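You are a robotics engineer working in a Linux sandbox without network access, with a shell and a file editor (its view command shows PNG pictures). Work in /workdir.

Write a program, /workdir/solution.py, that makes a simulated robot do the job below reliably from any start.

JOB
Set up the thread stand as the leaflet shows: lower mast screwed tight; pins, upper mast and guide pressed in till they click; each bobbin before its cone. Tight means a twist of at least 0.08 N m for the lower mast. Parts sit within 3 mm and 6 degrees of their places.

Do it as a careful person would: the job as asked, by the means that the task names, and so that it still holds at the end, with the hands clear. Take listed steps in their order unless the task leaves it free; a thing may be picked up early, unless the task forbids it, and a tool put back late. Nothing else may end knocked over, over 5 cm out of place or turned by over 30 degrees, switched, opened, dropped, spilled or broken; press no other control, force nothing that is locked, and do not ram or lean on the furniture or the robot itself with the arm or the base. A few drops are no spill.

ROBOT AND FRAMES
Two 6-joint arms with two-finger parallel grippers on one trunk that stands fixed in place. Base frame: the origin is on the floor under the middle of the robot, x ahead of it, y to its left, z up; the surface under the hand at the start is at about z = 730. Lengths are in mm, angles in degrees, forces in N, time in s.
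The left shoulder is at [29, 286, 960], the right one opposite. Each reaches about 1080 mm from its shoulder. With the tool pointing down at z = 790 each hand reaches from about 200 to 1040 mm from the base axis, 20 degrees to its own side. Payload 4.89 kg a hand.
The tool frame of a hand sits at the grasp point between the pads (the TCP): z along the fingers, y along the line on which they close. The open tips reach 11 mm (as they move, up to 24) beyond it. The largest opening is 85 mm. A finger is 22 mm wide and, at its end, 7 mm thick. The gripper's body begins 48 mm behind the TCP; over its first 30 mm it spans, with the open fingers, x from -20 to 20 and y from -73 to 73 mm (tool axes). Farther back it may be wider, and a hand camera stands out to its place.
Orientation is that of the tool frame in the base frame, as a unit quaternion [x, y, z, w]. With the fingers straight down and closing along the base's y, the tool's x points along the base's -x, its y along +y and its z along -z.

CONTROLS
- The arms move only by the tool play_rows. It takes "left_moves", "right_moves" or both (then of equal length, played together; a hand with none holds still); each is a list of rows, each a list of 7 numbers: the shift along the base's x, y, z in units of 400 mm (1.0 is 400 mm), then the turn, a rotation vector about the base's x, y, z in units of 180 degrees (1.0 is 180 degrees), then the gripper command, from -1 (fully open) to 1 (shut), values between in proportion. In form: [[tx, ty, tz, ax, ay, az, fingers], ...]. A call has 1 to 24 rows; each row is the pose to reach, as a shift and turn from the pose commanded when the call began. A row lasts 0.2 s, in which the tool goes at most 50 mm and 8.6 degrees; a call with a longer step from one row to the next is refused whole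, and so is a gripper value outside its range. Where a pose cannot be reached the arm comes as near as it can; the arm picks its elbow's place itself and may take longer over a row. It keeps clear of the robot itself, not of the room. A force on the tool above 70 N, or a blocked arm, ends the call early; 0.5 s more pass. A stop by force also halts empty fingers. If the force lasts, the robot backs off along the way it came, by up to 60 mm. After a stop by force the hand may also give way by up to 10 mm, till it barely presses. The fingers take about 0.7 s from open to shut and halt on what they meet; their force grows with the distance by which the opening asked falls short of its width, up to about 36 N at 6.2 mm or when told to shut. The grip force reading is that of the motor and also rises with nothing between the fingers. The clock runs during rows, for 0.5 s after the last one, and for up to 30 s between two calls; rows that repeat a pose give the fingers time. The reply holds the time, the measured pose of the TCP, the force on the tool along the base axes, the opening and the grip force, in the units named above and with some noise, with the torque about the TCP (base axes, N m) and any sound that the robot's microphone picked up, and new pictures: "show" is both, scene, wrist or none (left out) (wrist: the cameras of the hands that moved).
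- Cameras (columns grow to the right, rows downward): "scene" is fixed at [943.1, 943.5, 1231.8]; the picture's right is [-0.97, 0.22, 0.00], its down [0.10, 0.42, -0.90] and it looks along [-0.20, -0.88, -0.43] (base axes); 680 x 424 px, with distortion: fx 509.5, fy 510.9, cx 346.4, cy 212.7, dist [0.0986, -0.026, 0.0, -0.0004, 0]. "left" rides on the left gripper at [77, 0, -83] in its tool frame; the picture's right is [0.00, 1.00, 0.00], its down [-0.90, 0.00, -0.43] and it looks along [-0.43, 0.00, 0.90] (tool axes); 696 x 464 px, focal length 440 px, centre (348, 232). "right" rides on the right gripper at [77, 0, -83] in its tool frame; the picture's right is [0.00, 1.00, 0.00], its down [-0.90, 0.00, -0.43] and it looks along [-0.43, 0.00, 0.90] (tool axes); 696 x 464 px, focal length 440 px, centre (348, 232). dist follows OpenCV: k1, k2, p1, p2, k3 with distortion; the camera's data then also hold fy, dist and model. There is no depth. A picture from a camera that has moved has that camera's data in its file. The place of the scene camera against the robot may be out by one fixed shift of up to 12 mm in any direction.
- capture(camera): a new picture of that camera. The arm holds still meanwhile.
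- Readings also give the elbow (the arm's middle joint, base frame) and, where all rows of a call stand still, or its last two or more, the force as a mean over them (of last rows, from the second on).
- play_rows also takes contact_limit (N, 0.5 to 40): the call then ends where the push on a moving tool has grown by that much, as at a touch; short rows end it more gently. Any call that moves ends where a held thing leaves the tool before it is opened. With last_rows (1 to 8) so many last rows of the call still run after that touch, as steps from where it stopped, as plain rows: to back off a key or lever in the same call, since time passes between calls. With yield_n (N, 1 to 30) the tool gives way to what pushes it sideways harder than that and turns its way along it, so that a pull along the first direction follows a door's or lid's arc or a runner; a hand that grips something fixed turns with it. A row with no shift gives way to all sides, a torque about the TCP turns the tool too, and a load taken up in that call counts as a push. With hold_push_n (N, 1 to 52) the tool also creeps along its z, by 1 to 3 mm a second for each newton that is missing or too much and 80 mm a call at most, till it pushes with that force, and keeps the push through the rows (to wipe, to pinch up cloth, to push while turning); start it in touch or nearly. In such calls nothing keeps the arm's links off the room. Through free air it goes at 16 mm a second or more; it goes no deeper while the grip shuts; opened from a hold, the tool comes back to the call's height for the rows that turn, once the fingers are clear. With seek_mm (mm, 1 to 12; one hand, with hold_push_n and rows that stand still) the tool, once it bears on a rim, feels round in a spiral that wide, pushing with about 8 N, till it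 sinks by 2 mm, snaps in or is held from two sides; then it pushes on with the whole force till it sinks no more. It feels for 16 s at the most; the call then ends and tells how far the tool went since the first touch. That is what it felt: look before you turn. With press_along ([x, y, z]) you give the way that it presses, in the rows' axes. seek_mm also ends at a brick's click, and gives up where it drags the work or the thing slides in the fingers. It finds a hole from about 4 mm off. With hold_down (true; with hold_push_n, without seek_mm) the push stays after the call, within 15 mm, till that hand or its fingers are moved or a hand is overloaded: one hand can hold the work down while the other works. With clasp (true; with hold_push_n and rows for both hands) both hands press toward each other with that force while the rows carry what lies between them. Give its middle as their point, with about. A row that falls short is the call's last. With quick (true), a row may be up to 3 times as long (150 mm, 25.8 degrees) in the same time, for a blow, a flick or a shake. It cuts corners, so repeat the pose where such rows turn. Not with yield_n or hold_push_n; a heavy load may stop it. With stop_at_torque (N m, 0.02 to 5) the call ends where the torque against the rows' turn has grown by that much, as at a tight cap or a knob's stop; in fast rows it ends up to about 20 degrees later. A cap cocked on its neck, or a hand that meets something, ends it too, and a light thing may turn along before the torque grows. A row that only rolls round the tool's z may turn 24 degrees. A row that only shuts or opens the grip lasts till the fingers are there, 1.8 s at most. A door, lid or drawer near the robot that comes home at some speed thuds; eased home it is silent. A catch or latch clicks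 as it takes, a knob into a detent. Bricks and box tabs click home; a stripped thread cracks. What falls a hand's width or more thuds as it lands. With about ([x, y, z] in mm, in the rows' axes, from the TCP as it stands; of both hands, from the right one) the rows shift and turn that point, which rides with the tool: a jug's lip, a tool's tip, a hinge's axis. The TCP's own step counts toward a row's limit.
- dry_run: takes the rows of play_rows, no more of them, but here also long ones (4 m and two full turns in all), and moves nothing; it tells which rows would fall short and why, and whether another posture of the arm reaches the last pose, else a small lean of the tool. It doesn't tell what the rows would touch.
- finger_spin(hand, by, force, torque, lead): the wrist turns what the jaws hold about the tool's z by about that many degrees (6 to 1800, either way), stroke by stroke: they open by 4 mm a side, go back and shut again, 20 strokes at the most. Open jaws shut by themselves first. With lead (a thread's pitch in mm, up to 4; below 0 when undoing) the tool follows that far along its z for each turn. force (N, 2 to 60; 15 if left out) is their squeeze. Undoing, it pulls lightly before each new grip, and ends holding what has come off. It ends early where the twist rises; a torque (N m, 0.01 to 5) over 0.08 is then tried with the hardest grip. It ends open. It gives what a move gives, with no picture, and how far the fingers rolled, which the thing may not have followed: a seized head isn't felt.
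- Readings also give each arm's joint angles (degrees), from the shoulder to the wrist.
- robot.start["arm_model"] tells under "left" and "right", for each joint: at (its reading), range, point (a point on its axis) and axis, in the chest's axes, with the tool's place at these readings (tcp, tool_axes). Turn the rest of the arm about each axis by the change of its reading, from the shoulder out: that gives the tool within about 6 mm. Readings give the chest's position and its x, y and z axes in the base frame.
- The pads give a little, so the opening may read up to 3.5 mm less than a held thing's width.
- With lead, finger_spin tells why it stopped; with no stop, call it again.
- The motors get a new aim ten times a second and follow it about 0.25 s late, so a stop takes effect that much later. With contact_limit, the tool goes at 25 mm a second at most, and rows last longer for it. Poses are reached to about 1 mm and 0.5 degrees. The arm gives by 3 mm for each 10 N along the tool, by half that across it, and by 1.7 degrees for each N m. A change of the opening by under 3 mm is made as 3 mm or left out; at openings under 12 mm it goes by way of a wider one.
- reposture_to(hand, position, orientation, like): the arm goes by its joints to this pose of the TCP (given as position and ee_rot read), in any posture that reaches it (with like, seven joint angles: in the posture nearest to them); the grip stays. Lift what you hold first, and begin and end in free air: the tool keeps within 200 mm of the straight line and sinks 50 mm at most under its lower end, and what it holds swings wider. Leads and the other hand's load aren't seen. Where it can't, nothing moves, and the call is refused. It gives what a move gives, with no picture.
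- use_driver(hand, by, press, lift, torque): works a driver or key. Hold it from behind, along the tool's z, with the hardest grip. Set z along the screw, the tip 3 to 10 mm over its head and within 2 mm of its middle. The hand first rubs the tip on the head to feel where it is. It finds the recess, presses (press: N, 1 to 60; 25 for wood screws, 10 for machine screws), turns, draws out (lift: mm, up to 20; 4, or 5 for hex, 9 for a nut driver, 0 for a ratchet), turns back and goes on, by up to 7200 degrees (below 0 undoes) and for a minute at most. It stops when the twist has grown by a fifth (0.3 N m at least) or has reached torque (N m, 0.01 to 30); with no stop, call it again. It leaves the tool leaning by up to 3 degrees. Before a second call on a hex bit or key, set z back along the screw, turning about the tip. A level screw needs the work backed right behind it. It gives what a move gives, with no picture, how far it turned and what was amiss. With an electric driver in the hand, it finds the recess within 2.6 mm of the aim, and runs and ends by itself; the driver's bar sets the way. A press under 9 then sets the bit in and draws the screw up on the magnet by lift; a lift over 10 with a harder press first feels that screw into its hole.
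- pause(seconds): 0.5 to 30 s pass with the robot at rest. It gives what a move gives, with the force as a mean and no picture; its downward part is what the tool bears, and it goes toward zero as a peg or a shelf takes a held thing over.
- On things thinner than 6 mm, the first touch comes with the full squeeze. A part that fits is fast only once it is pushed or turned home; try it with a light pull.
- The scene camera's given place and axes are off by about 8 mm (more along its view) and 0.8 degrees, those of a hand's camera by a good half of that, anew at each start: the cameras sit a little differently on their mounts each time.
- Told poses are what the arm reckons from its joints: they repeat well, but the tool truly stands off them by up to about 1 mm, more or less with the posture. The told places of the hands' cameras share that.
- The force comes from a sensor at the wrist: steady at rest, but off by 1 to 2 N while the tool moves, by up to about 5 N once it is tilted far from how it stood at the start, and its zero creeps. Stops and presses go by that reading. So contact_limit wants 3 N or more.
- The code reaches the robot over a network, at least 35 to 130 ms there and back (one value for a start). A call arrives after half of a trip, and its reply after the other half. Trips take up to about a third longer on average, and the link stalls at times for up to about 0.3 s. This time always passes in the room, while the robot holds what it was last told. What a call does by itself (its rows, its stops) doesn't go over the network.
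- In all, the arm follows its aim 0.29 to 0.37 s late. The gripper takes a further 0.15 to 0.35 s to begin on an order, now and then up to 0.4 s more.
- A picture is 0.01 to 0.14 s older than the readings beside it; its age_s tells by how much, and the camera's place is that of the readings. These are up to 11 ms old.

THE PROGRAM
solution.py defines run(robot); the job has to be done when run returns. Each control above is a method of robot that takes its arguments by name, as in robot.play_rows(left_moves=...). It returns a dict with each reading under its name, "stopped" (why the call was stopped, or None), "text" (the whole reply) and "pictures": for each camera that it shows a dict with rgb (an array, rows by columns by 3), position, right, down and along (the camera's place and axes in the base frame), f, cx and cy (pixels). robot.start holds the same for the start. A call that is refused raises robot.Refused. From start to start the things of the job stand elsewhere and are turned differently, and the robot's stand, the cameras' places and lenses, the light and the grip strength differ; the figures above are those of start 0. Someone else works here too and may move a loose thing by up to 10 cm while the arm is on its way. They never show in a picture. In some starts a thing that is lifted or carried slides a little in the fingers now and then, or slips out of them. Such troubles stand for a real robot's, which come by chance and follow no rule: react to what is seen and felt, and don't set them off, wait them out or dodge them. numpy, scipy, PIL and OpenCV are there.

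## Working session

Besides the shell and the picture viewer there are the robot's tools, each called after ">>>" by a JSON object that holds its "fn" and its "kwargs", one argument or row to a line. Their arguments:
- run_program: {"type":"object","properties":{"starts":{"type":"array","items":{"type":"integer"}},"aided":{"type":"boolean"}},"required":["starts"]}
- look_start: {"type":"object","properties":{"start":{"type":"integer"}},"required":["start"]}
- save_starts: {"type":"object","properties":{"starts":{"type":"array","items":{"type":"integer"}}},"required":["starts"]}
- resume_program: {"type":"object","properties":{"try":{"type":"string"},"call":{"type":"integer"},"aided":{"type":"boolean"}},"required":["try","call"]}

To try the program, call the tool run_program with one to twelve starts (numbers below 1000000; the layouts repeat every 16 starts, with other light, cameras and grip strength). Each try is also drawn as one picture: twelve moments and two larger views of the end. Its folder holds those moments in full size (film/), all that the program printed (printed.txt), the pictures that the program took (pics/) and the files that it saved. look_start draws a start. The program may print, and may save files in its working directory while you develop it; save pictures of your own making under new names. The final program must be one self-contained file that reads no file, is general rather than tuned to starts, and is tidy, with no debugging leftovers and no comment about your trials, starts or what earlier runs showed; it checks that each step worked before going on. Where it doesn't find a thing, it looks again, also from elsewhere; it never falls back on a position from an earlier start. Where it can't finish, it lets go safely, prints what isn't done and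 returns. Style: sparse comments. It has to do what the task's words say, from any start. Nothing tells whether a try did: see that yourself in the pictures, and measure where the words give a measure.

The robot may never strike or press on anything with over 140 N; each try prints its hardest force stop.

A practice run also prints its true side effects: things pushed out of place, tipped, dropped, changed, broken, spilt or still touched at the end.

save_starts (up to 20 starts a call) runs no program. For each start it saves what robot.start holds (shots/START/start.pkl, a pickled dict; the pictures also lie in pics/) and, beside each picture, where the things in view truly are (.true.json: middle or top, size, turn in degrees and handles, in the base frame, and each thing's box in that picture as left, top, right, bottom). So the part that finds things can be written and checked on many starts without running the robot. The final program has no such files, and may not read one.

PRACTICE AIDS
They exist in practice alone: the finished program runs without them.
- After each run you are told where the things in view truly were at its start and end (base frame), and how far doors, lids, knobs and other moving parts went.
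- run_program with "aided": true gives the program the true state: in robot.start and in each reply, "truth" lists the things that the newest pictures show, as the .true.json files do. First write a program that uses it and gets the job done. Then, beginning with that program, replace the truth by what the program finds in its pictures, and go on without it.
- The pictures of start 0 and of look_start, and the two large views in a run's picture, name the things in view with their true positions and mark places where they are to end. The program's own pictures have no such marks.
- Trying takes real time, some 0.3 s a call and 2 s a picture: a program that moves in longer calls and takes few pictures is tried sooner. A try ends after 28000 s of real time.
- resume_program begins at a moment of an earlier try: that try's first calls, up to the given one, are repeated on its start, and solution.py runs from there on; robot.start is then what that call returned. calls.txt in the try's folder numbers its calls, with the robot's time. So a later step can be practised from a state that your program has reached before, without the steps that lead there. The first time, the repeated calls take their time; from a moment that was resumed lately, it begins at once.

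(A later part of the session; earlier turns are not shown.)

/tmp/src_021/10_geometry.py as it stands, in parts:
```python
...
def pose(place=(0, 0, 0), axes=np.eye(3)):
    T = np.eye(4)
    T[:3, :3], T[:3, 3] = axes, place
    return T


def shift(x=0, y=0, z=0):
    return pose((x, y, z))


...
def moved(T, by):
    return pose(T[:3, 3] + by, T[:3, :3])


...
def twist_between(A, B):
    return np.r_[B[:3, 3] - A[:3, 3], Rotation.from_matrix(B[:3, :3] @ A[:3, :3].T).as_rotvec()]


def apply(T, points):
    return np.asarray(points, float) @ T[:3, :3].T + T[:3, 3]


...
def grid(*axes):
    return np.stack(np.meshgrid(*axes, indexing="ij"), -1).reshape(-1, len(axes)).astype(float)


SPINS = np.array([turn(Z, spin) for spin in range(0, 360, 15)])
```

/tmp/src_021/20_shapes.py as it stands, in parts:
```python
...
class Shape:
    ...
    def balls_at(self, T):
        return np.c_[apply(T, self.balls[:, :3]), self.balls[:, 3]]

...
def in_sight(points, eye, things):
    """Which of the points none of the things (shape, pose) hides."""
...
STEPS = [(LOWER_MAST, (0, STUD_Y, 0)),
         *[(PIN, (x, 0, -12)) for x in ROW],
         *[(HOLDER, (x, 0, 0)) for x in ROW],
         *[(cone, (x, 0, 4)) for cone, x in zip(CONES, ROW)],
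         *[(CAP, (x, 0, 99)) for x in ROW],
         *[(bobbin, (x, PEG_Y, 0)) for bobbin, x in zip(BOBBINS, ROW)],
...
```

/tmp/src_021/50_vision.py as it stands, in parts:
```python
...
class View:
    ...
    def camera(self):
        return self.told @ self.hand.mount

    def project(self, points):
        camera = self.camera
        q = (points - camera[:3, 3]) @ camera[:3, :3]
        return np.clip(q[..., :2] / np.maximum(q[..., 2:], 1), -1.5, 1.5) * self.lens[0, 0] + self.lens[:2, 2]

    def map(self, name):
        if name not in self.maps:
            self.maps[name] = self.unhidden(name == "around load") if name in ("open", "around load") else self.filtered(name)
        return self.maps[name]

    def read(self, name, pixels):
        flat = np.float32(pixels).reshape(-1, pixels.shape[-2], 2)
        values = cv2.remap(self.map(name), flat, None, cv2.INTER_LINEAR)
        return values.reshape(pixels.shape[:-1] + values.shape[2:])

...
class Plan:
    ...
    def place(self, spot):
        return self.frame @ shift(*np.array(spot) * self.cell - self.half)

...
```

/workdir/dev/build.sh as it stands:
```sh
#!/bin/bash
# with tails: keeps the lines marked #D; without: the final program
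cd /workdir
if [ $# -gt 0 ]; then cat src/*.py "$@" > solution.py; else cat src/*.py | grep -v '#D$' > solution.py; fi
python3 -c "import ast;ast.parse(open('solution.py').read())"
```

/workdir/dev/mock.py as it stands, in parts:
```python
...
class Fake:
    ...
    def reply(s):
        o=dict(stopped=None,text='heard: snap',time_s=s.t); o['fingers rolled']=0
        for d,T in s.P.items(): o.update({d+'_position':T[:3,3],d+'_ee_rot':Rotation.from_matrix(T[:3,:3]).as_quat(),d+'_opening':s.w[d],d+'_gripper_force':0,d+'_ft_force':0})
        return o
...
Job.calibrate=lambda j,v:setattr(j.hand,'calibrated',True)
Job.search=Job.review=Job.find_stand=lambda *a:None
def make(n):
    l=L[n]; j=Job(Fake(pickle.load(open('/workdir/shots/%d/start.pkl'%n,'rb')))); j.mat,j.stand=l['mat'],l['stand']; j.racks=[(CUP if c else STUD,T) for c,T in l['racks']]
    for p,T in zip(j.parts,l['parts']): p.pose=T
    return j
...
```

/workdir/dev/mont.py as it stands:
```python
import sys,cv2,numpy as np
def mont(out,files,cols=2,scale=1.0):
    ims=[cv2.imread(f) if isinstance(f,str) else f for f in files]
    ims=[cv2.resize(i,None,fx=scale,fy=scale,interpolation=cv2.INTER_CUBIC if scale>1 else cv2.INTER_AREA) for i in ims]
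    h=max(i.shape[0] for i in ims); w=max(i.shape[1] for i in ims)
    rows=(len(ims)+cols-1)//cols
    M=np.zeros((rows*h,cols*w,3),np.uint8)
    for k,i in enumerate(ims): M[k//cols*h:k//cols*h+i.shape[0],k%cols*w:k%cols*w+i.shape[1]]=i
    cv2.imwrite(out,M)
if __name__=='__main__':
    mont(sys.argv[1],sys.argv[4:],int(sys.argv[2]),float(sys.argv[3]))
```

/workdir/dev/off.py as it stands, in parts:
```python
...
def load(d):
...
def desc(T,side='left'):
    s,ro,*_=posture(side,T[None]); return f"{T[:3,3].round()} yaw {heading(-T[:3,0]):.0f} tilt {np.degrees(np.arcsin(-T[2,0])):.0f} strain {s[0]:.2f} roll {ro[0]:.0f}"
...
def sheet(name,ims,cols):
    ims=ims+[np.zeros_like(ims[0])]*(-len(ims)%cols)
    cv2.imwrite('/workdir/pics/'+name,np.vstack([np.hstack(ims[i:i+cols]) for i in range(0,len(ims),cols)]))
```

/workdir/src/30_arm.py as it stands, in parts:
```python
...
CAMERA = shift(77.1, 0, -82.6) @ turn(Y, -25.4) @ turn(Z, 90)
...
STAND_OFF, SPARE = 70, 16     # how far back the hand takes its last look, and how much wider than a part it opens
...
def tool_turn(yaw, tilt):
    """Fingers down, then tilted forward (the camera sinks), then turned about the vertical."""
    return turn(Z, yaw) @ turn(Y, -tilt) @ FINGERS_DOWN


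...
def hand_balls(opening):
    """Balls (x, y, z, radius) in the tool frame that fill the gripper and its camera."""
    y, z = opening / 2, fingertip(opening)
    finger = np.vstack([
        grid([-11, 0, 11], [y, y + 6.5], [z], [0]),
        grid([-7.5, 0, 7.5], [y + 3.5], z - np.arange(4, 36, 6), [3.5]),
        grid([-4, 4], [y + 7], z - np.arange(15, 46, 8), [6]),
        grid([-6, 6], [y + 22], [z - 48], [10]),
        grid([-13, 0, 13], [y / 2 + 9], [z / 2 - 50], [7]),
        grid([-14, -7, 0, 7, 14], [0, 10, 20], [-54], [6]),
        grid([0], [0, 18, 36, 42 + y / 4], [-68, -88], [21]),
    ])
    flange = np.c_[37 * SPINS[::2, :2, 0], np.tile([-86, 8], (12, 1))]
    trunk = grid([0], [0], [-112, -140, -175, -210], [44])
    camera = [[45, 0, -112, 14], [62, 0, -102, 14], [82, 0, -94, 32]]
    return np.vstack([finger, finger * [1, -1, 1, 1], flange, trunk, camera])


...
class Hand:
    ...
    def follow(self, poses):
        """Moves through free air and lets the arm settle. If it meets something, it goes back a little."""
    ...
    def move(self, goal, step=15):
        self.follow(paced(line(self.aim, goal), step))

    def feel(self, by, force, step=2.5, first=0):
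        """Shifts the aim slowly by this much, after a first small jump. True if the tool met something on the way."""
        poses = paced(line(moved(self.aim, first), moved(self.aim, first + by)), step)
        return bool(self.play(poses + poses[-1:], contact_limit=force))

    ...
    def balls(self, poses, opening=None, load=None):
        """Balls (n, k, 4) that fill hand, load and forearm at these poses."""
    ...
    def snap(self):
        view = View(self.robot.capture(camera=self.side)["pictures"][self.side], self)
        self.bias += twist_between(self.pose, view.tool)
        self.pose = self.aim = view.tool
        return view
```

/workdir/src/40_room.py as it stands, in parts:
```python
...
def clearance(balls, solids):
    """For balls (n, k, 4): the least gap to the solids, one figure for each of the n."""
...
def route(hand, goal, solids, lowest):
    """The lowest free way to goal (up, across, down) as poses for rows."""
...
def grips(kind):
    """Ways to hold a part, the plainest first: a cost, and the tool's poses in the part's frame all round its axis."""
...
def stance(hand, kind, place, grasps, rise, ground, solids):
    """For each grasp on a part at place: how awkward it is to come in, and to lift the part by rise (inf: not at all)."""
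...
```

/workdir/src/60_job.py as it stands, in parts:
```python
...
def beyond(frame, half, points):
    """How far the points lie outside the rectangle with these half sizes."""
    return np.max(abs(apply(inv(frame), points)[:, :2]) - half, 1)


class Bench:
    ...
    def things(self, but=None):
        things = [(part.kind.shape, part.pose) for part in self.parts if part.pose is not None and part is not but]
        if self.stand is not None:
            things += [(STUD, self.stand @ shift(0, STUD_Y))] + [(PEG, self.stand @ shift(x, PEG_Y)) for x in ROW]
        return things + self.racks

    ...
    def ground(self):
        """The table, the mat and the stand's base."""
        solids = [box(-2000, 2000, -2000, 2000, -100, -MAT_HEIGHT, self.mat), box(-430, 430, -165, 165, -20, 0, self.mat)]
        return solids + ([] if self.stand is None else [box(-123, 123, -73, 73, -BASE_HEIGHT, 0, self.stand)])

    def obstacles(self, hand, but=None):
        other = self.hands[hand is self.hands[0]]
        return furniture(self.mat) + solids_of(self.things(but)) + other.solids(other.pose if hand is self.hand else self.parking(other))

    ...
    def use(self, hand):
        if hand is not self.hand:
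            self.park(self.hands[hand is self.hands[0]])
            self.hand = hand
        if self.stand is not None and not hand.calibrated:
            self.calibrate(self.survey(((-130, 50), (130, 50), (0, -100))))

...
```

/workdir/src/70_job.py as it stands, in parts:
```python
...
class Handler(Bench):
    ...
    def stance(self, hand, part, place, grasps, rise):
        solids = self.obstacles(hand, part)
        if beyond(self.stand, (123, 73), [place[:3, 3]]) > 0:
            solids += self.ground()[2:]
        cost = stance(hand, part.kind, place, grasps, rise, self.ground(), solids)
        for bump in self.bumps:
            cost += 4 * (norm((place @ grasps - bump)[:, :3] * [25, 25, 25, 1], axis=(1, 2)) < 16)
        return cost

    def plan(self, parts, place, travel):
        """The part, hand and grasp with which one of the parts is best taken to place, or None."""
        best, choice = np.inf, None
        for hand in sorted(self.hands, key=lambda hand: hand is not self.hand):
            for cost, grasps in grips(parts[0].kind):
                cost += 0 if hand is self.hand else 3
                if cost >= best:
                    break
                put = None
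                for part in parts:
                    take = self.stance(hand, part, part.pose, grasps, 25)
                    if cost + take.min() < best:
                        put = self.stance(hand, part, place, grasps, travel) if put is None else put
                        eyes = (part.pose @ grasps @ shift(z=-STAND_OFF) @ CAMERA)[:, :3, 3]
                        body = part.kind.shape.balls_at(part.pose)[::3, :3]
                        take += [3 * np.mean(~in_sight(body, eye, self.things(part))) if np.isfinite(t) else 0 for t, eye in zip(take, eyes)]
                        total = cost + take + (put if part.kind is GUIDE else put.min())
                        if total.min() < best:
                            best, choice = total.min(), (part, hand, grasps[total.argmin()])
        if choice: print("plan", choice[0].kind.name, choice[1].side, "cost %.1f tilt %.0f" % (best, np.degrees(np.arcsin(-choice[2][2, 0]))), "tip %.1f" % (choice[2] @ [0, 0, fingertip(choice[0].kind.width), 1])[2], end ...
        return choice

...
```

>>> {"fn": "run_program", "kwargs": {
  "starts": [31],
  "aided": true
}}

```text
start 31: the program crashed; ended at 59 s after 23 calls; force stops 0; side effects: ts pin0 is still touched; picture: runs/023_start31/film.png
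truly, at the start (base frame, mm): stand base middle [425.0, 550.0, 754.0], turned -90.0 degrees; cone holder middle [400.0, 732.0, 759.0], turned -90.0 degrees; red thread cone middle [510.0, 358.0, 786.0], turned -134.0 degrees; spool cap middle [303.0, 354.0, 749.0], turned -85.0 degrees; red wound bobbin middle [588.0, 711.0, 745.0], turned 178.0 degrees; cone holder middle [700.0, 819.0, 750.0], turned 116.0 degrees; cream thread cone middle [597.0, 912.0, 786.0], turned -69.0 degrees; spool cap middle [613.0, 308.0, 749.0], turned -175.0 degrees; cream wound bobbin middle [592.0, 466.0, 745.0], turned 103.0 degrees; cone holder middle [293.0, 836.0, 759.0], turned 106.0 degrees; teal thread cone middle [511.0, 741.0, 786.0], turned 36.0 degrees; spool cap middle [263.0, 641.0, 740.0], turned -138.0 degrees; teal wound bobbin middle [555.0, 560.0, 745.0], turned -90.0 degrees; spool pin middle [565.0, 855.0, 802.0], turned -90.0 degrees; spool pin middle [565.0, 800.0, 802.0], turned -90.0 degrees; spool pin middle [565.0, 745.0, 802.0], turned -90.0 degrees
truly, at the end (base frame, mm): stand base middle [425.0, 550.0, 754.0], turned -90.0 degrees; cone holder middle [400.0, 732.0, 759.0], turned -90.0 degrees; red thread cone middle [510.0, 358.0, 786.0], turned -134.0 degrees; spool cap middle [303.0, 354.0, 749.0], turned -85.0 degrees; red wound bobbin middle [588.0, 711.0, 745.0], turned 178.0 degrees; cone holder middle [700.0, 819.0, 750.0], turned 116.0 degrees; cream thread cone middle [597.0, 912.0, 786.0], turned -69.0 degrees; spool cap middle [613.0, 308.0, 749.0], turned -175.0 degrees; cream wound bobbin middle [592.0, 466.0, 745.0], turned 103.0 degrees; cone holder middle [293.0, 836.0, 759.0], turned 105.0 degrees; teal thread cone middle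 [511.0, 741.0, 786.0], turned 36.0 degrees; spool cap middle [263.0, 641.0, 740.0], turned -138.0 degrees; teal wound bobbin middle [555.0, 560.0, 745.0], turned -90.0 degrees; spool pin middle [564.0, 858.0, 802.0], turned -78.0 degrees; spool pin middle [565.0, 800.0, 802.0], turned -90.0 degrees; spool pin middle [565.0, 745.0, 802.0], turned -90.0 degrees
yaw 0 pin top behind TCP 97 True radius 44.1 [-1.9, -0.2, 0.1] [0.01, -0.16, -0.01]
yaw 0 pin top behind TCP 91 True radius 43.1 [-2.4, -0.7, 0.1] [0.07, -0.19, -0.01]
yaw 0 pin top behind TCP 83 False radius 12.1 [0.3, -0.3, 0.1] [0.04, 0.06, 0.01]
yaw 0 pin top behind TCP 77 False radius 12.2 [-0.1, -0.5, -0.2] [0.07, -0.03, 0.0]
yaw 0 pin top behind TCP 71 False radius 11.7 [-0.2, -0.2, -0.1] [0.02, -0.02, 0.0]
yaw 0 pin top behind TCP 63 False radius 12.4 [0.1, 0.0, 0.3] [0.0, 0.02, 0.0]
Traceback (most recent call last):
  File "solution.py", line 1507, in run
    h.follow(route(h,T,[],0 if (yaw,above)!=(0,121) else 950))
    ~~~~~~~~^^^^^^^^^^^^^^^^^^^^^^^^^^^^^^^^^^^^^^^^^^^^^^^^^^
  File "solution.py", line 409, in follow
    raise Lost(f"the {self.side} arm fell short of its pose ({stopped})")
<run_path>.Lost: the left arm fell short of its pose (None)
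```

```bash
cd /workdir && cat > dev/x_width.py <<'E'

def run(robot):
    h=Hand(robot,'left'); h.fingers=20
    first=True
    for dy in (0,18,36,54):
      row=[]
      for dx in (28,36,44,49,54,59,64):
        T=moved(tool_turn(0,0),[565-dx,855+dy,865-70])
        h.follow(route(h,T,[],950)) if first else h.move(T)
        first=False
        met=h.feel(-30*Z,3,2)
        F=h.reply['left_ft_force']
        row.append('%d:%s'%(dx,'%.1f'%(865-h.pose[2,3]) if met else '-'))
        h.move(T)
      print('dy',dy,*row)
    h.move(moved(T,150*Z))
E
dev/build.sh dev/x_width.py
```

```text
(no output)
```

>>> {"fn": "run_program", "kwargs": {
  "starts": [31],
  "aided": true
}}

```text
start 31: the program ran to its end; ended at 191 s after 85 calls; force stops 0; side effects: none; picture: runs/024_start31/film.png
truly, at the start (base frame, mm): stand base middle [425.0, 550.0, 754.0], turned -90.0 degrees; cone holder middle [400.0, 732.0, 759.0], turned -90.0 degrees; red thread cone middle [510.0, 358.0, 786.0], turned -134.0 degrees; spool cap middle [303.0, 354.0, 749.0], turned -85.0 degrees; red wound bobbin middle [588.0, 711.0, 745.0], turned 178.0 degrees; cone holder middle [700.0, 819.0, 750.0], turned 116.0 degrees; cream thread cone middle [597.0, 912.0, 786.0], turned -69.0 degrees; spool cap middle [613.0, 308.0, 749.0], turned -175.0 degrees; cream wound bobbin middle [592.0, 466.0, 745.0], turned 103.0 degrees; cone holder middle [293.0, 836.0, 759.0], turned 106.0 degrees; teal thread cone middle [511.0, 741.0, 786.0], turned 36.0 degrees; spool cap middle [263.0, 641.0, 740.0], turned -138.0 degrees; teal wound bobbin middle [555.0, 560.0, 745.0], turned -90.0 degrees; spool pin middle [565.0, 855.0, 802.0], turned -90.0 degrees; spool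 pin middle [565.0, 800.0, 802.0], turned -90.0 degrees; spool pin middle [565.0, 745.0, 802.0], turned -90.0 degrees
truly, at the end (base frame, mm): stand base middle [425.0, 550.0, 754.0], turned -90.0 degrees; cone holder middle [400.0, 732.0, 759.0], turned -90.0 degrees; red thread cone middle [510.0, 358.0, 786.0], turned -134.0 degrees; spool cap middle [303.0, 354.0, 749.0], turned -85.0 degrees; red wound bobbin middle [588.0, 711.0, 745.0], turned 178.0 degrees; cone holder middle [700.0, 819.0, 750.0], turned 116.0 degrees; cream thread cone middle [597.0, 912.0, 786.0], turned -69.0 degrees; spool cap middle [613.0, 308.0, 749.0], turned -175.0 degrees; cream wound bobbin middle [592.0, 466.0, 745.0], turned 103.0 degrees; cone holder middle [293.0, 836.0, 759.0], turned 105.0 degrees; teal thread cone middle [511.0, 741.0, 786.0], turned 36.0 degrees; spool cap middle [263.0, 641.0, 740.0], turned -138.0 degrees; teal wound bobbin middle [555.0, 560.0, 745.0], turned -90.0 degrees; spool pin middle [565.0, 855.0, 802.0], turned -90.0 degrees; spool pin middle [565.0, 800.0, 802.0], turned -90.0 degrees; spool pin middle [565.0, 745.0, 802.0], turned -90.0 degrees
dy 0 28:- 36:83.7 44:83.9 49:84.0 54:84.0 59:- 64:-
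dy 18 28:- 36:- 44:- 49:- 54:84.1 59:- 64:-
dy 36 28:- 36:- 44:- 49:- 54:- 59:- 64:-
dy 54 28:- 36:- 44:- 49:- 54:- 59:- 64:-
```

```bash
cd /workdir && cat > dev/x_photo.py <<'E'

def run(robot):
    import pickle
    L,R=Hand(robot,'left'),Hand(robot,'right'); L.fingers=36
    point=np.array([560,150,1120.])
    T=tool_turn(70,64.6); T[:3,3]=point-330*(T@CAMERA)[:3,2]-T[:3,:3]@CAMERA[:3,3]
    R.follow(route(R,T,[],0))
    out=[]
    for yaw in (-20,25,70,115):
        G=moved(tool_turn(yaw,0),point-110*Z); L.follow(route(L,G,[],0))
        out.append((L.snap().tool,R.snap().picture))
    pickle.dump(out,open('photo.pkl','wb'))
E
dev/build.sh dev/x_photo.py
```

```text
(no output)
```

>>> {"fn": "run_program", "kwargs": {
  "starts": [0],
  "aided": true
}}

```text
start 0: the program ran to its end; ended at 14 s after 13 calls; force stops 0; side effects: none; picture: runs/025_start0/film.png
truly, at the start (base frame, mm): stand base middle [725.0, 124.0, 754.0], turned -135.0 degrees; cone holder middle [840.0, 263.0, 759.0], turned -131.0 degrees; red thread cone middle [515.0, -262.0, 786.0], turned -139.0 degrees; spool cap middle [471.0, 97.0, 740.0], turned -7.0 degrees; red wound bobbin middle [866.0, 81.0, 745.0], turned -135.0 degrees; cone holder middle [996.0, 401.0, 759.0], turned 120.0 degrees; cream thread cone middle [857.0, 386.0, 786.0], turned -113.0 degrees; spool cap middle [634.0, 230.0, 749.0], turned -163.0 degrees; cream wound bobbin middle [762.0, -32.0, 745.0], turned -150.0 degrees; cone holder middle [561.0, 136.0, 759.0], turned -40.0 degrees; teal thread cone middle [899.0, 227.0, 786.0], turned 45.0 degrees; spool cap middle [721.0, 288.0, 749.0], turned -56.0 degrees; teal wound bobbin middle [750.0, -78.0, 745.0], turned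 -18.0 degrees; spool pin middle [1040.0, 240.0, 802.0], turned -135.0 degrees; spool pin middle [1001.0, 201.0, 802.0], turned -135.0 degrees; spool pin middle [962.0, 162.0, 802.0], turned -135.0 degrees
truly, at the end (base frame, mm): stand base middle [725.0, 124.0, 754.0], turned -135.0 degrees; cone holder middle [840.0, 263.0, 759.0], turned -131.0 degrees; red thread cone middle [515.0, -262.0, 786.0], turned -139.0 degrees; spool cap middle [471.0, 97.0, 740.0], turned -7.0 degrees; red wound bobbin middle [866.0, 81.0, 745.0], turned -135.0 degrees; cone holder middle [996.0, 401.0, 759.0], turned 120.0 degrees; cream thread cone middle [857.0, 386.0, 786.0], turned -113.0 degrees; spool cap middle [634.0, 230.0, 749.0], turned -163.0 degrees; cream wound bobbin middle [762.0, -32.0, 745.0], turned -150.0 degrees; cone holder middle [561.0, 136.0, 759.0], turned -40.0 degrees; teal thread cone middle [899.0, 227.0, 786.0], turned 45.0 degrees; spool cap middle [721.0, 288.0, 749.0], turned -56.0 degrees; teal wound bobbin middle [750.0, -78.0, 745.0], turned -18.0 degrees; spool pin middle [1040.0, 240.0, 802.0], turned -135.0 degrees; spool pin middle [1001.0, 201.0, 802.0], turned -135.0 degrees; spool pin middle [962.0, 162.0, 802.0], turned -135.0 degrees
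```

```bash
cd /workdir && cat > /tmp/a.py <<'E'
exec(open('/workdir/dev/off.py').read())
out=pickle.load(open('runs/025_start0/photo.pkl','rb'))
class H: opening=85; mount=np.eye(4)
ims=[]
for T,p in out:
    v=View(p,H); k=2
    im=cv2.resize(np.uint8(255*(p['rgb'][...,::-1]/255.)**.55),None,fx=k,fy=k,interpolation=cv2.INTER_CUBIC)
    for b in hand_balls(36):
        if b[3]<5: continue
        c=apply(T,b[:3]); q=(v.project(c)+.5)*k; r=b[3]*p['f']/((c-v.camera[:3,3])@v.camera[:3,2])*k
        cv2.circle(im,(int(q[0]),int(q[1])),int(r),(0,255,0),1)
    ims.append(im[100:850,346:1046])
sheet('grip.png',ims,2)
E
python3 /tmp/a.py
```

```text
(no output)
```

View /workdir/pics/grip.png

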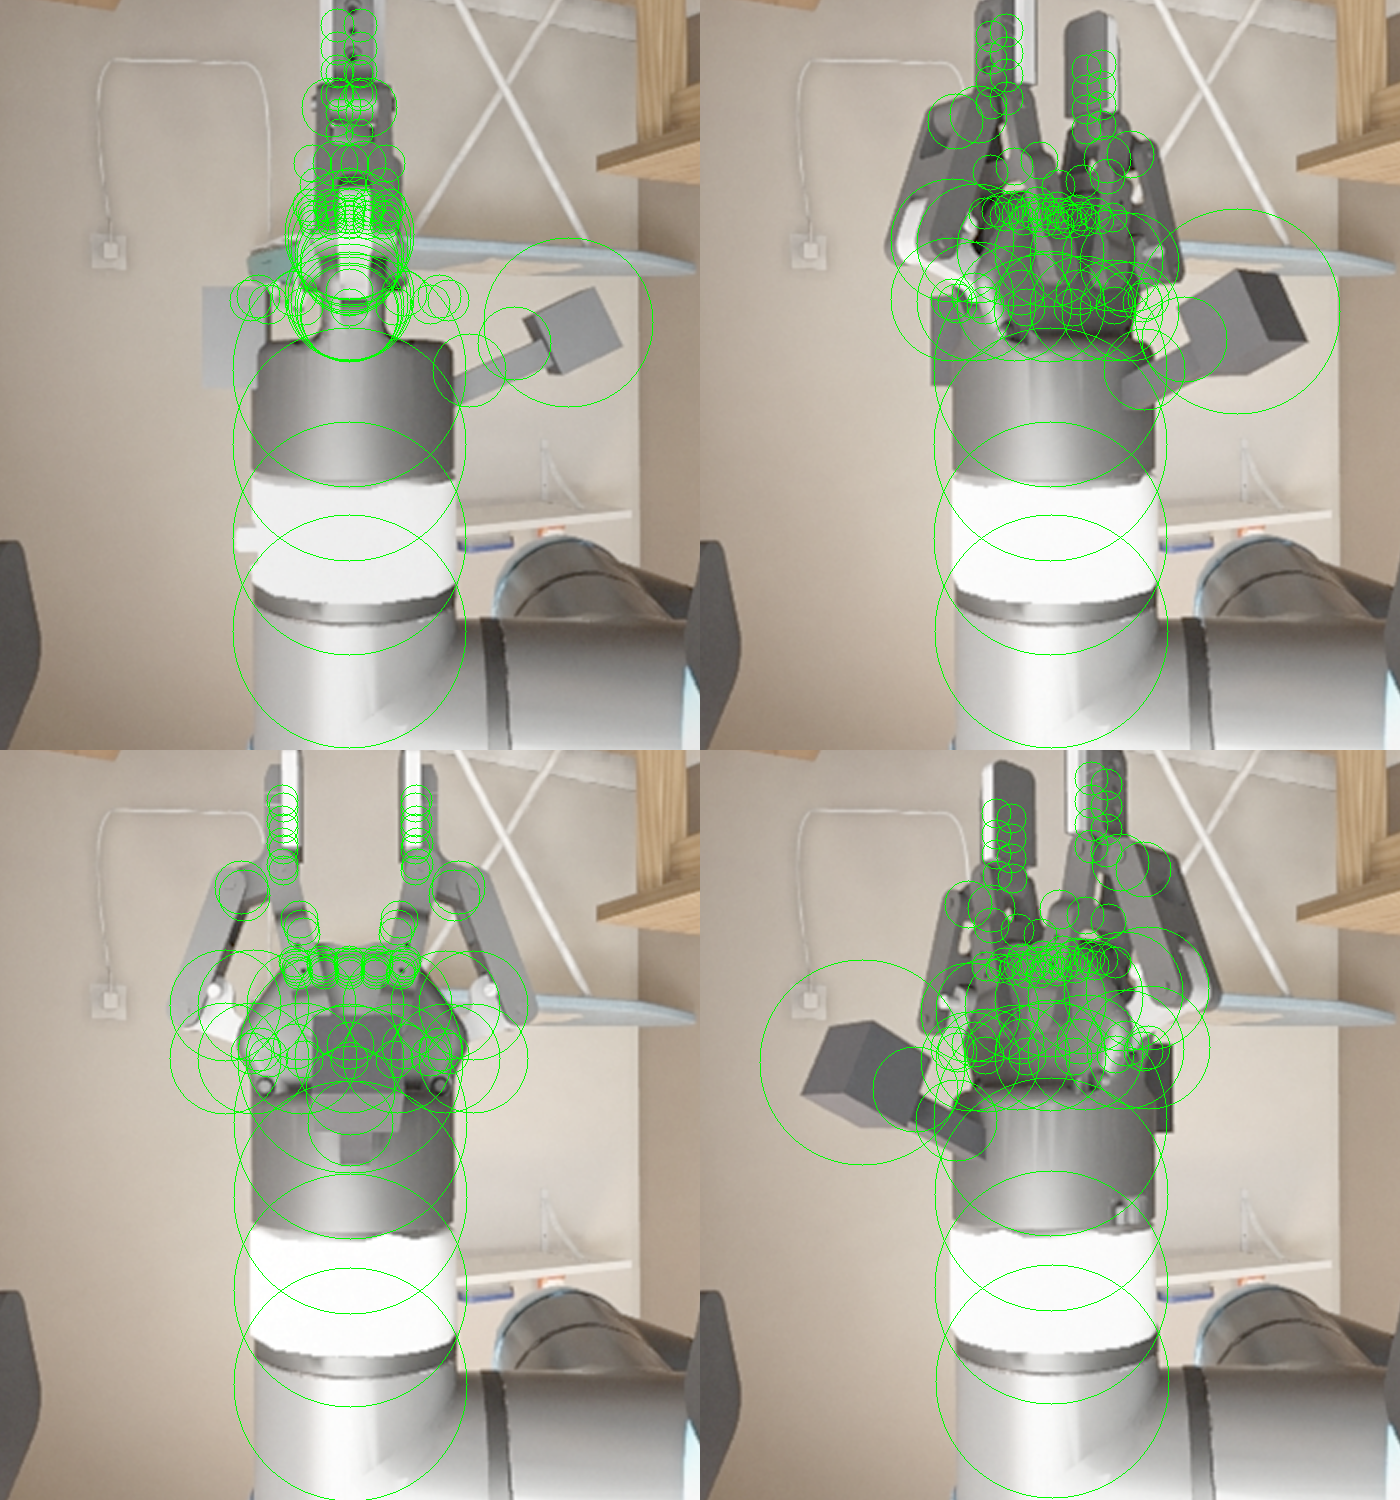

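```bash
cd /workdir && cat > dev/ed.py <<'E'
def sub(f,a,b,n=1):
    t=open(f).read(); assert t.count(a)>=1,(f,a); assert n==0 or t.count(a)==n,(f,a,t.count(a)); open(f,'w').write(t.replace(a,b))
G,S,A,R,V,B,J=['/workdir/src/%s.py'%s for s in ('10_geometry','20_shapes','30_arm','40_room','50_vision','60_job','70_job')]
E
python3 - <<'E'
exec(open('/workdir/dev/ed.py').read())
sub(A,'''        grid([-6, 6], [y + 22], [z - 48], [10]),
''','''        *[grid([-7, 7], [(1 - f) * (y + 23) + f * (y / 10 + 60)], [(1 - f) * (z - 48) - f * 70], [10]) for f in (0, 0.33, 0.67, 1)],
''')
sub(A,'''        grid([0], [0, 18, 36, 42 + y / 4], [-68, -88], [21]),
    ])
    flange = np.c_[37 * SPINS[::2, :2, 0], np.tile([-86, 8], (12, 1))]
    trunk = grid([0], [0], [-112, -140, -175, -210], [44])
    camera = [[45, 0, -112, 14], [62, 0, -102, 14], [82, 0, -94, 32]]
    return np.vstack([finger, finger * [1, -1, 1, 1], flange, trunk, camera])''','''        grid([0], [8, 25], [-68, -86], [21]),
        grid([0], [48], [-74], [14]),
    ])
    flange = np.c_[31 * SPINS[::2, :2, 0], np.tile([-109, 8], (12, 1))]
    trunk = grid([0], [0], [-130, -155, -185, -215], [42])
    socket = grid([-38, -50], [-8, 8], [-87, -100, -113], [8])
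    camera = [[45, 0, -117, 8], [56, 0, -112, 8], [66, 0, -107, 8], [85, 0, -97, 21]]
    return np.vstack([finger, finger * [1, -1, 1, 1], flange, trunk, socket, camera])''')
E
python3 /tmp/a.py; cat > /tmp/b.py <<'E'
__name__='x'
exec(open('/workdir/dev/mock.py').read())
j=make(4); j.use(j.hands[0])
for k,(kind,seat) in enumerate(STEPS[:14]):
    j.parts[k].pose=j.stand@shift(*seat); j.parts[k].seated=True
for k in (14,15):
  kind,seat=STEPS[k]; place=j.stand@shift(*seat); part=j.parts[k]
  for hand in j.hands[:1]:
    t=time.time();res=[]
    for cost,g in grips(kind):
        c=j.stance(hand,part,place,g,kind.travel)
        for i in np.flatnonzero(np.isfinite(c)): res.append((round(cost+c[i],1),desc(place@g[i],hand.side),clearance(hand.balls((place@g[i])[None],36),j.obstacles(hand,part)).round(1)))
    print(k,hand.side,len(res),time.time()-t); [print('  ',*r) for r in sorted(res,key=lambda r:r[0])[:6]]
E
python3 /tmp/b.py
```

```text
14 left 50 3.0307648181915283
   1.4 [323. 600. 780.] yaw 165 tilt -0 strain 0.43 roll 105 [7.3]
   1.4 [323. 600. 780.] yaw -165 tilt -0 strain 0.43 roll 135 [7.3]
   1.7 [323. 600. 782.] yaw 165 tilt -0 strain 0.43 roll 105 [7.9]
   1.7 [323. 600. 782.] yaw -165 tilt -0 strain 0.43 roll 135 [7.9]
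   2.2 [323. 600. 780.] yaw 150 tilt -0 strain 0.43 roll 90 [3.7]
   2.2 [323. 600. 780.] yaw 180 tilt -0 strain 0.43 roll 120 [4.]
15 left 20 2.3168678283691406
   2.4 [323. 520. 780.] yaw 165 tilt -0 strain 0.80 roll 115 [6.4]
   2.4 [323. 520. 780.] yaw -165 tilt -0 strain 0.80 roll 145 [6.4]
   2.7 [323. 520. 782.] yaw 165 tilt -0 strain 0.78 roll 115 [7.2]
   2.7 [323. 520. 782.] yaw -165 tilt -0 strain 0.78 roll 145 [7.2]
   3.0 [323. 520. 784.] yaw 165 tilt -0 strain 0.76 roll 115 [8.1]
   3.0 [323. 520. 784.] yaw -165 tilt -0 strain 0.76 roll 145 [8.1]
```

View /workdir/pics/grip.png

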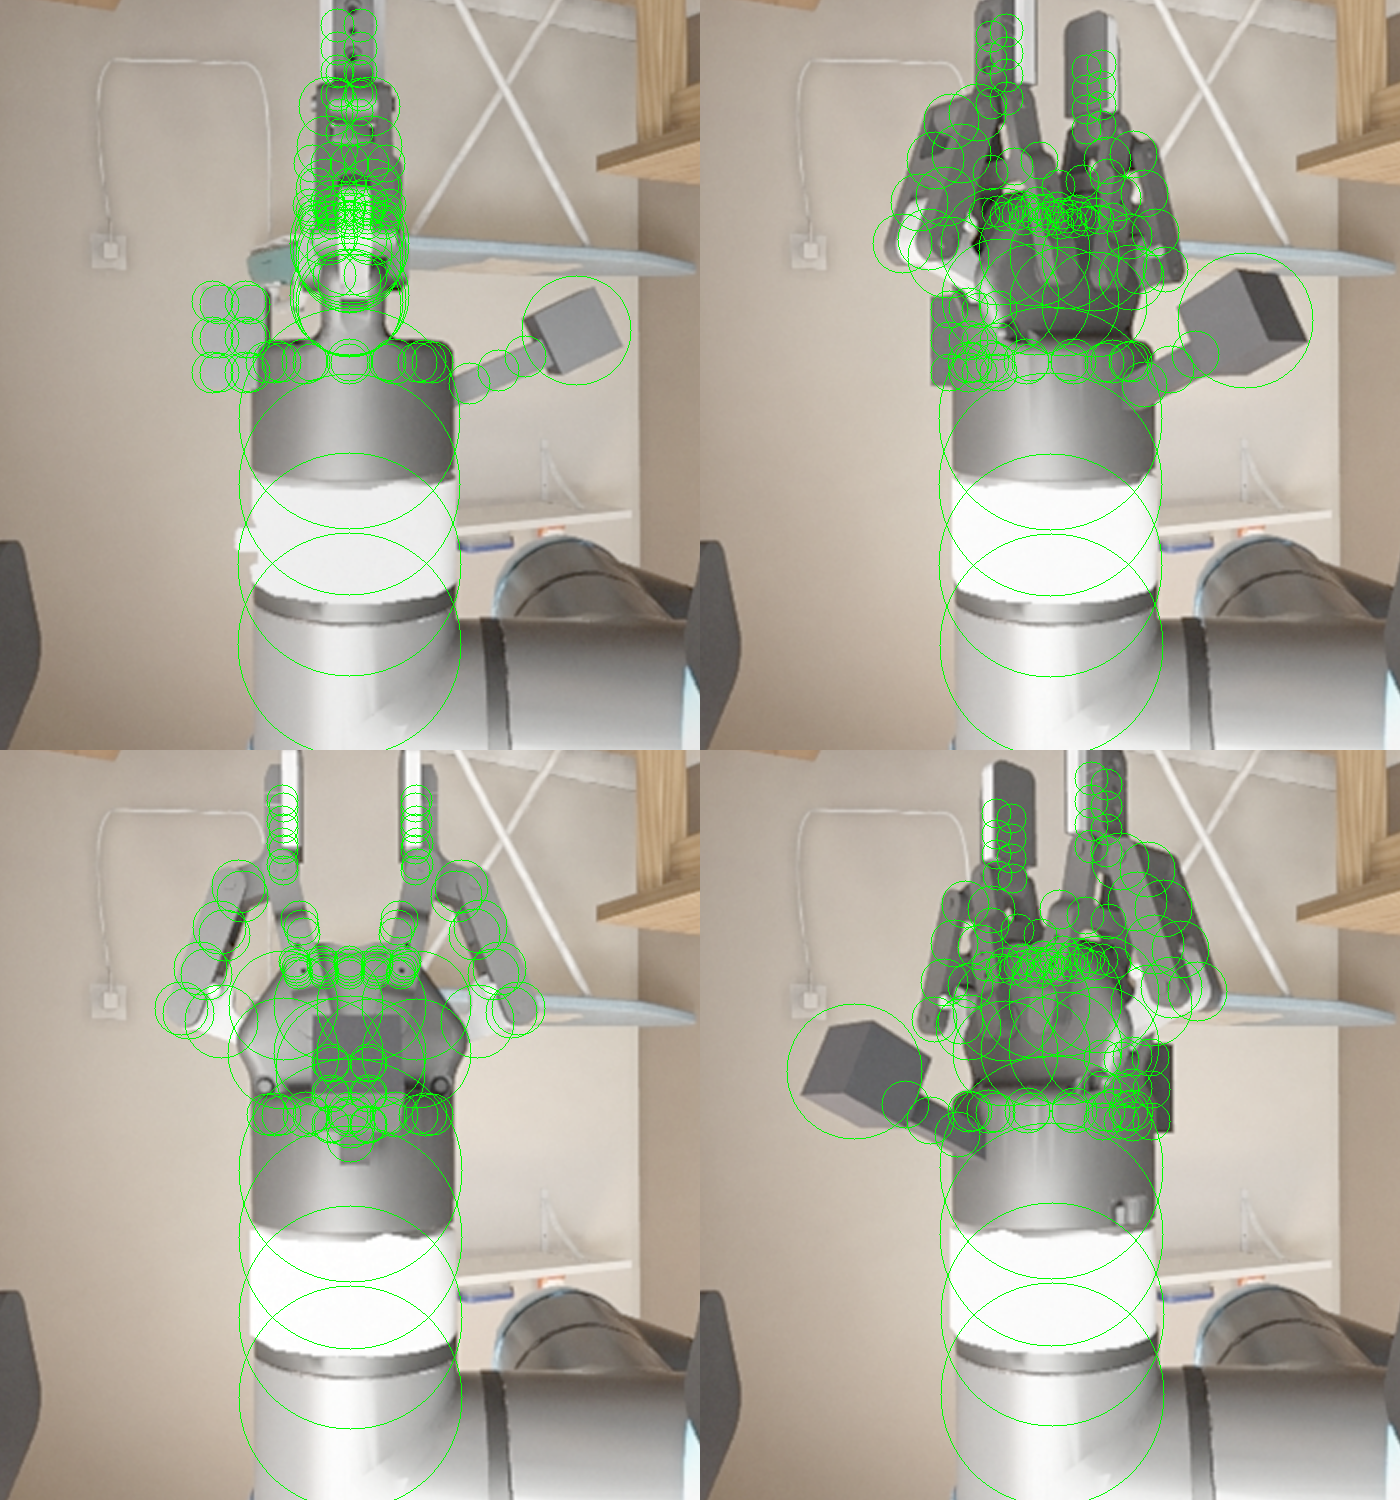

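```bash
cd /workdir && python3 - <<'E'
exec(open('/workdir/dev/ed.py').read())
sub(J,'''        solids = self.obstacles(hand, part)
        if beyond(self.stand, (123, 73), [place[:3, 3]]) > 0:
            solids += self.ground()[2:]
        cost = stance(hand, part.kind, place, grasps, rise, self.ground(), solids)
        for bump in self.bumps:
            cost += 4 * (norm((place @ grasps - bump)[:, :3] * [25, 25, 25, 1], axis=(1, 2)) < 16)
        return cost
''','''        """The cost of each grasp on the part at place; it is higher where the camera's view is blocked."""
        solids = self.obstacles(hand, part)
        if beyond(self.stand, (123, 73), [place[:3, 3]]) > 0:
            solids += self.ground()[2:]
        cost = stance(hand, part.kind, place, grasps, rise, self.ground(), solids)
        body = part.kind.shape.balls_at(place)[::3, :3]
        screens = [(shape, T) for shape, T in self.things(part) if 5 < norm(T[:2, 3] - place[:2, 3]) < 200]
        for i in np.flatnonzero(np.isfinite(cost)):
            tool = place @ grasps[i]
            cost[i] += 3 * np.mean(~in_sight(body, (tool @ shift(z=-STAND_OFF) @ CAMERA)[:3, 3], screens))
            cost[i] += 4 * sum(norm(twist_between(tool, bump) * np.repeat([1, 35], 3)) < 16 for bump in self.bumps)
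        return cost
''')
sub(J,'''                        eyes = (part.pose @ grasps @ shift(z=-STAND_OFF) @ CAMERA)[:, :3, 3]
                        body = part.kind.shape.balls_at(part.pose)[::3, :3]
                        take += [3 * np.mean(~in_sight(body, eye, self.things(part))) if np.isfinite(t) else 0 for t, eye in zip(take, eyes)]
''','')
E
sed -i "s/^Job.search=Job.review/TRIES=2\nJob.search=Job.review/" dev/mock.py
(timeout 560 python3 -u dev/mock.py 4 13 0 1 3 5 6 8 > /tmp/m1.txt 2>&1 &) ; timeout 560 python3 -u dev/mock.py 2 7 9 10 11 12 14 15; sleep 10; cat /tmp/m1.txt
```

```text
2 t546 cpu94 l0 l0 l0 l0 l30 l20!4.6 l30 l10 l0 l0 l0 l0 l40!4.4 l0 l0 l0 l0 l0 []
7 t508 cpu78 l0 l0 l0 l0 l30 l20!4.6 l30 l0 l0 l0 l0 l0 l10 l0 l0 l0 l0 l0 []
9 t493 cpu43 l0 l30 l30 l50 l30 l30 l30 l0 l0 l10 l0 l0 l0 l20 l10 l10 l10 l10 []
10 t505 cpu40 l0 l20 l30 l40 l30 l30 l30 l20 l20 l10 l0 l0 l0 l0 l10 l10 l0 l0 []
11 t515 cpu51 l0 l0 l0 l0 l30 l20!4.6 l30 l0 l0 l0 l0 l10 l20 l0 l0 l0 l0 l0 []
12 t527 cpu48 l0 l0 l0 l0 l30 l30 l30 l0 l0 l0 l10 l0 l-10 l0 l0 l0 l0 l0 []
14 t504 cpu54 l0 l0 l0 l0 l30 l20!4.6 l30 l10 l0 l0 l0 l0 l10 l0 l0 l0 l0 l0 []
15 t506 cpu55 l0 l0 l0 l0 l30 l20!4.6 l30 l0 l0 l0 l0 l10 l10 l0 l0 l0 l0 l0 []
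4 t506 cpu87 l0 l0 l0 l0 l30 l30!4.2 l30 l0 l0 l0 l0 l0 l-30 l0 l0 l0 l0 l10 []
13 t558 cpu67 l10 l30 l30 l40 l30 l-30 l30 l0 r-75!11.2 r10 r0 r40 r10 r0 r0 r10 l0!5.1 l10 l10 l10 []
0 t496 cpu50 l0 l20 l30 l40 l30 l30 l30 l0 l0 l10 l0 l0 l0 l10 l10 l10 l0 l0 []
1 t543 cpu55 l0 l0 l0 l0 l30 l20!4.6 l30 l0 l10 l0 l0 l0 l40!4.3 l0 l0 l0 l0 l0 []
3 t493 cpu38 l10 l30 l30 l40 l30 l30 l30 l0 l10 l10 l0 l0 l10 l20 l10 l10 l10 l10 []
5 t490 cpu38 l10 l30 l40 l50 l30 l30 l30 l0 l30 l20 l0 l0 l0 l20 l10 l10 l10 l10 []
6 t519 cpu58 l0 l0 l0 l0 l30 l20!4.6 l30 l0 l0 l0 l0 l0 l-10 l0 l0 l0 l0 l0 []
8 t501 cpu39 l10 l30 l30 l40 l30 l30 l30 l10 l30 l10 l0 l0 l0 l10 l0 l10 l10 l10 []
```

```bash
cd /workdir && cat > dev/opts.py <<'E'
"""opts.py layout step: best put options"""
import sys
args=sys.argv[1:]
__name__='x'
exec(open('/workdir/dev/mock.py').read())
for a in args:
  n,k=map(int,a.split(':'))
  j=make(n); j.use(j.hands[0])
  for i,(kind,seat) in enumerate(STEPS[:k]):
    j.parts[i].pose=j.stand@shift(*seat); j.parts[i].seated=True
  kind,seat=STEPS[k]; place=j.stand@shift(*seat); part=j.parts[k]; hand=j.hands[0]; res={}
  for cost,g in grips(kind):
    if cost>4: break
    c=j.stance(hand,part,place,g,kind.travel)
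    for i in np.flatnonzero(np.isfinite(c)):
        T=place@g[i]; P=np.array([T@shift(z=-d) for d in (0,23,47,70)]+[shift(z=h)@T for h in (kind.travel/2,kind.travel+10)])
        key=desc(T).split(']')[1].split('strain')[0]
        if key not in res: res[key]=(round(cost+c[i],1),round(cost,1),desc(T),clearance(hand.balls(P,kind.width+16),j.obstacles(hand,part)).round())
  print(a,kind.name); [print('  ',*r) for r in sorted(res.values(),key=lambda r:r[0])[:7]]
E
python3 dev/opts.py 15:5 4:5 15:13 15:15 4:15 0:5
```

```text
15:5 cone holder
   4.6 2.6 [423. 557. 805.] yaw -75 tilt 20 strain 0.00 roll -129 [ 3. 15. 18. 21. 16. 60.]
   4.6 2.6 [421. 557. 805.] yaw -60 tilt 20 strain 0.02 roll -115 [ 3. 15. 17. 21. 17. 60.]
   4.7 2.6 [419. 555. 805.] yaw -45 tilt 20 strain 0.17 roll -101 [ 3.  4.  8. 18. 17. 60.]
   4.8 2.6 [423. 542. 805.] yaw 75 tilt 20 strain 0.24 roll 43 [ 3. 15. 18. 21. 15. 60.]
   4.8 2.9 [421. 557. 805.] yaw 120 tilt -20 strain 0.02 roll 65 [ 3. 15. 17. 21. 17. 60.]
   4.9 2.9 [423. 557. 805.] yaw 105 tilt -20 strain 0.00 roll 51 [ 3. 15. 18. 21. 16. 60.]
   4.9 2.9 [419. 555. 805.] yaw 135 tilt -20 strain 0.17 roll 79 [ 3.  4.  8. 18. 17. 60.]
4:5 cone holder
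   4.2 1.4 [367. 602. 798.] yaw -15 tilt 30 strain 0.78 roll -92 [ 6.  9.  4.  8. 17. 34.]
   4.4 1.6 [367. 602. 798.] yaw 165 tilt -30 strain 0.78 roll 88 [ 6.  9.  4.  8. 17. 34.]
   4.6 2.6 [373. 607. 805.] yaw -75 tilt 20 strain 0.00 roll -139 [ 3. 15. 18. 21. 16. 60.]
   4.6 2.6 [371. 607. 805.] yaw -60 tilt 20 strain 0.06 roll -127 [ 3. 15. 17. 21. 17. 60.]
   4.7 2.6 [369. 605. 805.] yaw -45 tilt 20 strain 0.22 roll -113 [ 3.  4.  8. 18. 17. 60.]
   4.8 2.9 [371. 607. 805.] yaw 120 tilt -20 strain 0.06 roll 53 [ 3. 15. 17. 21. 17. 60.]
   4.9 2.9 [373. 607. 805.] yaw 105 tilt -20 strain 0.00 roll 41 [ 3. 15. 18. 21. 16. 60.]
15:13 red bobbin
   1.9 0.1 [373. 630. 781.] yaw 150 tilt -0 strain 0.05 roll 95 [ 4.  6.  9. 12.  4.  6.]
   1.9 0.9 [370. 632. 782.] yaw -30 tilt 10 strain 0.17 roll -93 [ 7. 11. 18. 24.  7.  7.]
   2.0 0.1 [373. 630. 781.] yaw 165 tilt -0 strain 0.05 roll 110 [ 8. 11. 15. 17.  8. 10.]
   2.0 0.1 [373. 630. 781.] yaw -150 tilt -0 strain 0.24 roll 155 [ 4.  6.  9. 12.  4.  6.]
   2.1 0.1 [373. 630. 781.] yaw -165 tilt -0 strain 0.05 roll 140 [ 7. 11. 15. 17.  8. 10.]
   2.1 0.9 [369. 630. 782.] yaw -0 tilt 10 strain 0.29 roll -61 [ 7. 20. 28. 39. 10. 18.]
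   2.1 1.1 [370. 632. 782.] yaw 150 tilt -10 strain 0.17 roll 87 [ 7. 11. 18. 24.  7.  7.]
15:15 teal bobbin
   2.3 0.1 [373. 470. 780.] yaw 150 tilt -0 strain 0.44 roll 116 [ 4.  6.  9. 12.  4.  6.]
   2.5 0.1 [373. 470. 780.] yaw 165 tilt -0 strain 0.44 roll 131 [ 7. 11. 15. 17.  8. 10.]
   2.5 0.1 [373. 470. 780.] yaw -165 tilt -0 strain 0.51 roll 161 [ 8. 11. 15. 17.  8. 10.]
   3.7 0.9 [369. 472. 782.] yaw -30 tilt 10 strain 0.81 roll -73 [ 5.  7.  6. 13.  7.  7.]
   3.9 1.1 [369. 472. 782.] yaw 150 tilt -10 strain 0.81 roll 107 [ 5.  7.  6. 13.  7.  7.]
   5.2 0.1 [373. 470. 780.] yaw 180 tilt -0 strain 0.44 roll 146 [ 4. 15. 20. 22.  6. 16.]
4:15 teal bobbin
   3.1 0.1 [323. 520. 780.] yaw 150 tilt -0 strain 0.80 roll 100 [ 4.  6.  9. 12.  4.  6.]
   3.1 0.1 [323. 520. 780.] yaw -150 tilt -0 strain 0.80 roll 160 [ 4.  6.  9. 12.  4.  6.]
   3.6 0.1 [323. 520. 780.] yaw 165 tilt -0 strain 0.80 roll 115 [ 6.  8. 13. 17.  8.  9.]
   3.6 0.1 [323. 520. 780.] yaw -165 tilt -0 strain 0.80 roll 145 [ 6.  8. 13. 17.  8.  9.]
   6.1 0.1 [323. 520. 780.] yaw 180 tilt -0 strain 0.80 roll 130 [ 4.  8. 13. 22.  6.  9.]
0:5 cone holder
   1.5 1.4 [719. 129. 798.] yaw -45 tilt 30 strain 0.00 roll -34 [13. 17. 20. 27. 17. 34.]
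   1.7 1.6 [719. 129. 798.] yaw 135 tilt -30 strain 0.00 roll 146 [13. 17. 20. 27. 17. 34.]
   1.9 1.9 [720. 133. 796.] yaw -60 tilt 40 strain 0.00 roll -51 [15. 17. 24. 35. 17. 33.]
   1.9 1.9 [718. 131. 796.] yaw -45 tilt 40 strain 0.00 roll -33 [17. 17. 24. 60. 17. 33.]
   1.9 1.9 [716. 129. 796.] yaw -30 tilt 40 strain 0.00 roll -17 [15. 17. 24. 35. 17. 33.]
   2.1 1.4 [721. 131. 798.] yaw -60 tilt 30 strain 0.00 roll -51 [ 8. 15. 20. 27. 17. 34.]
   2.1 1.4 [718. 128. 798.] yaw -30 tilt 30 strain 0.00 roll -18 [ 8. 15. 20. 27. 17. 34.]
```

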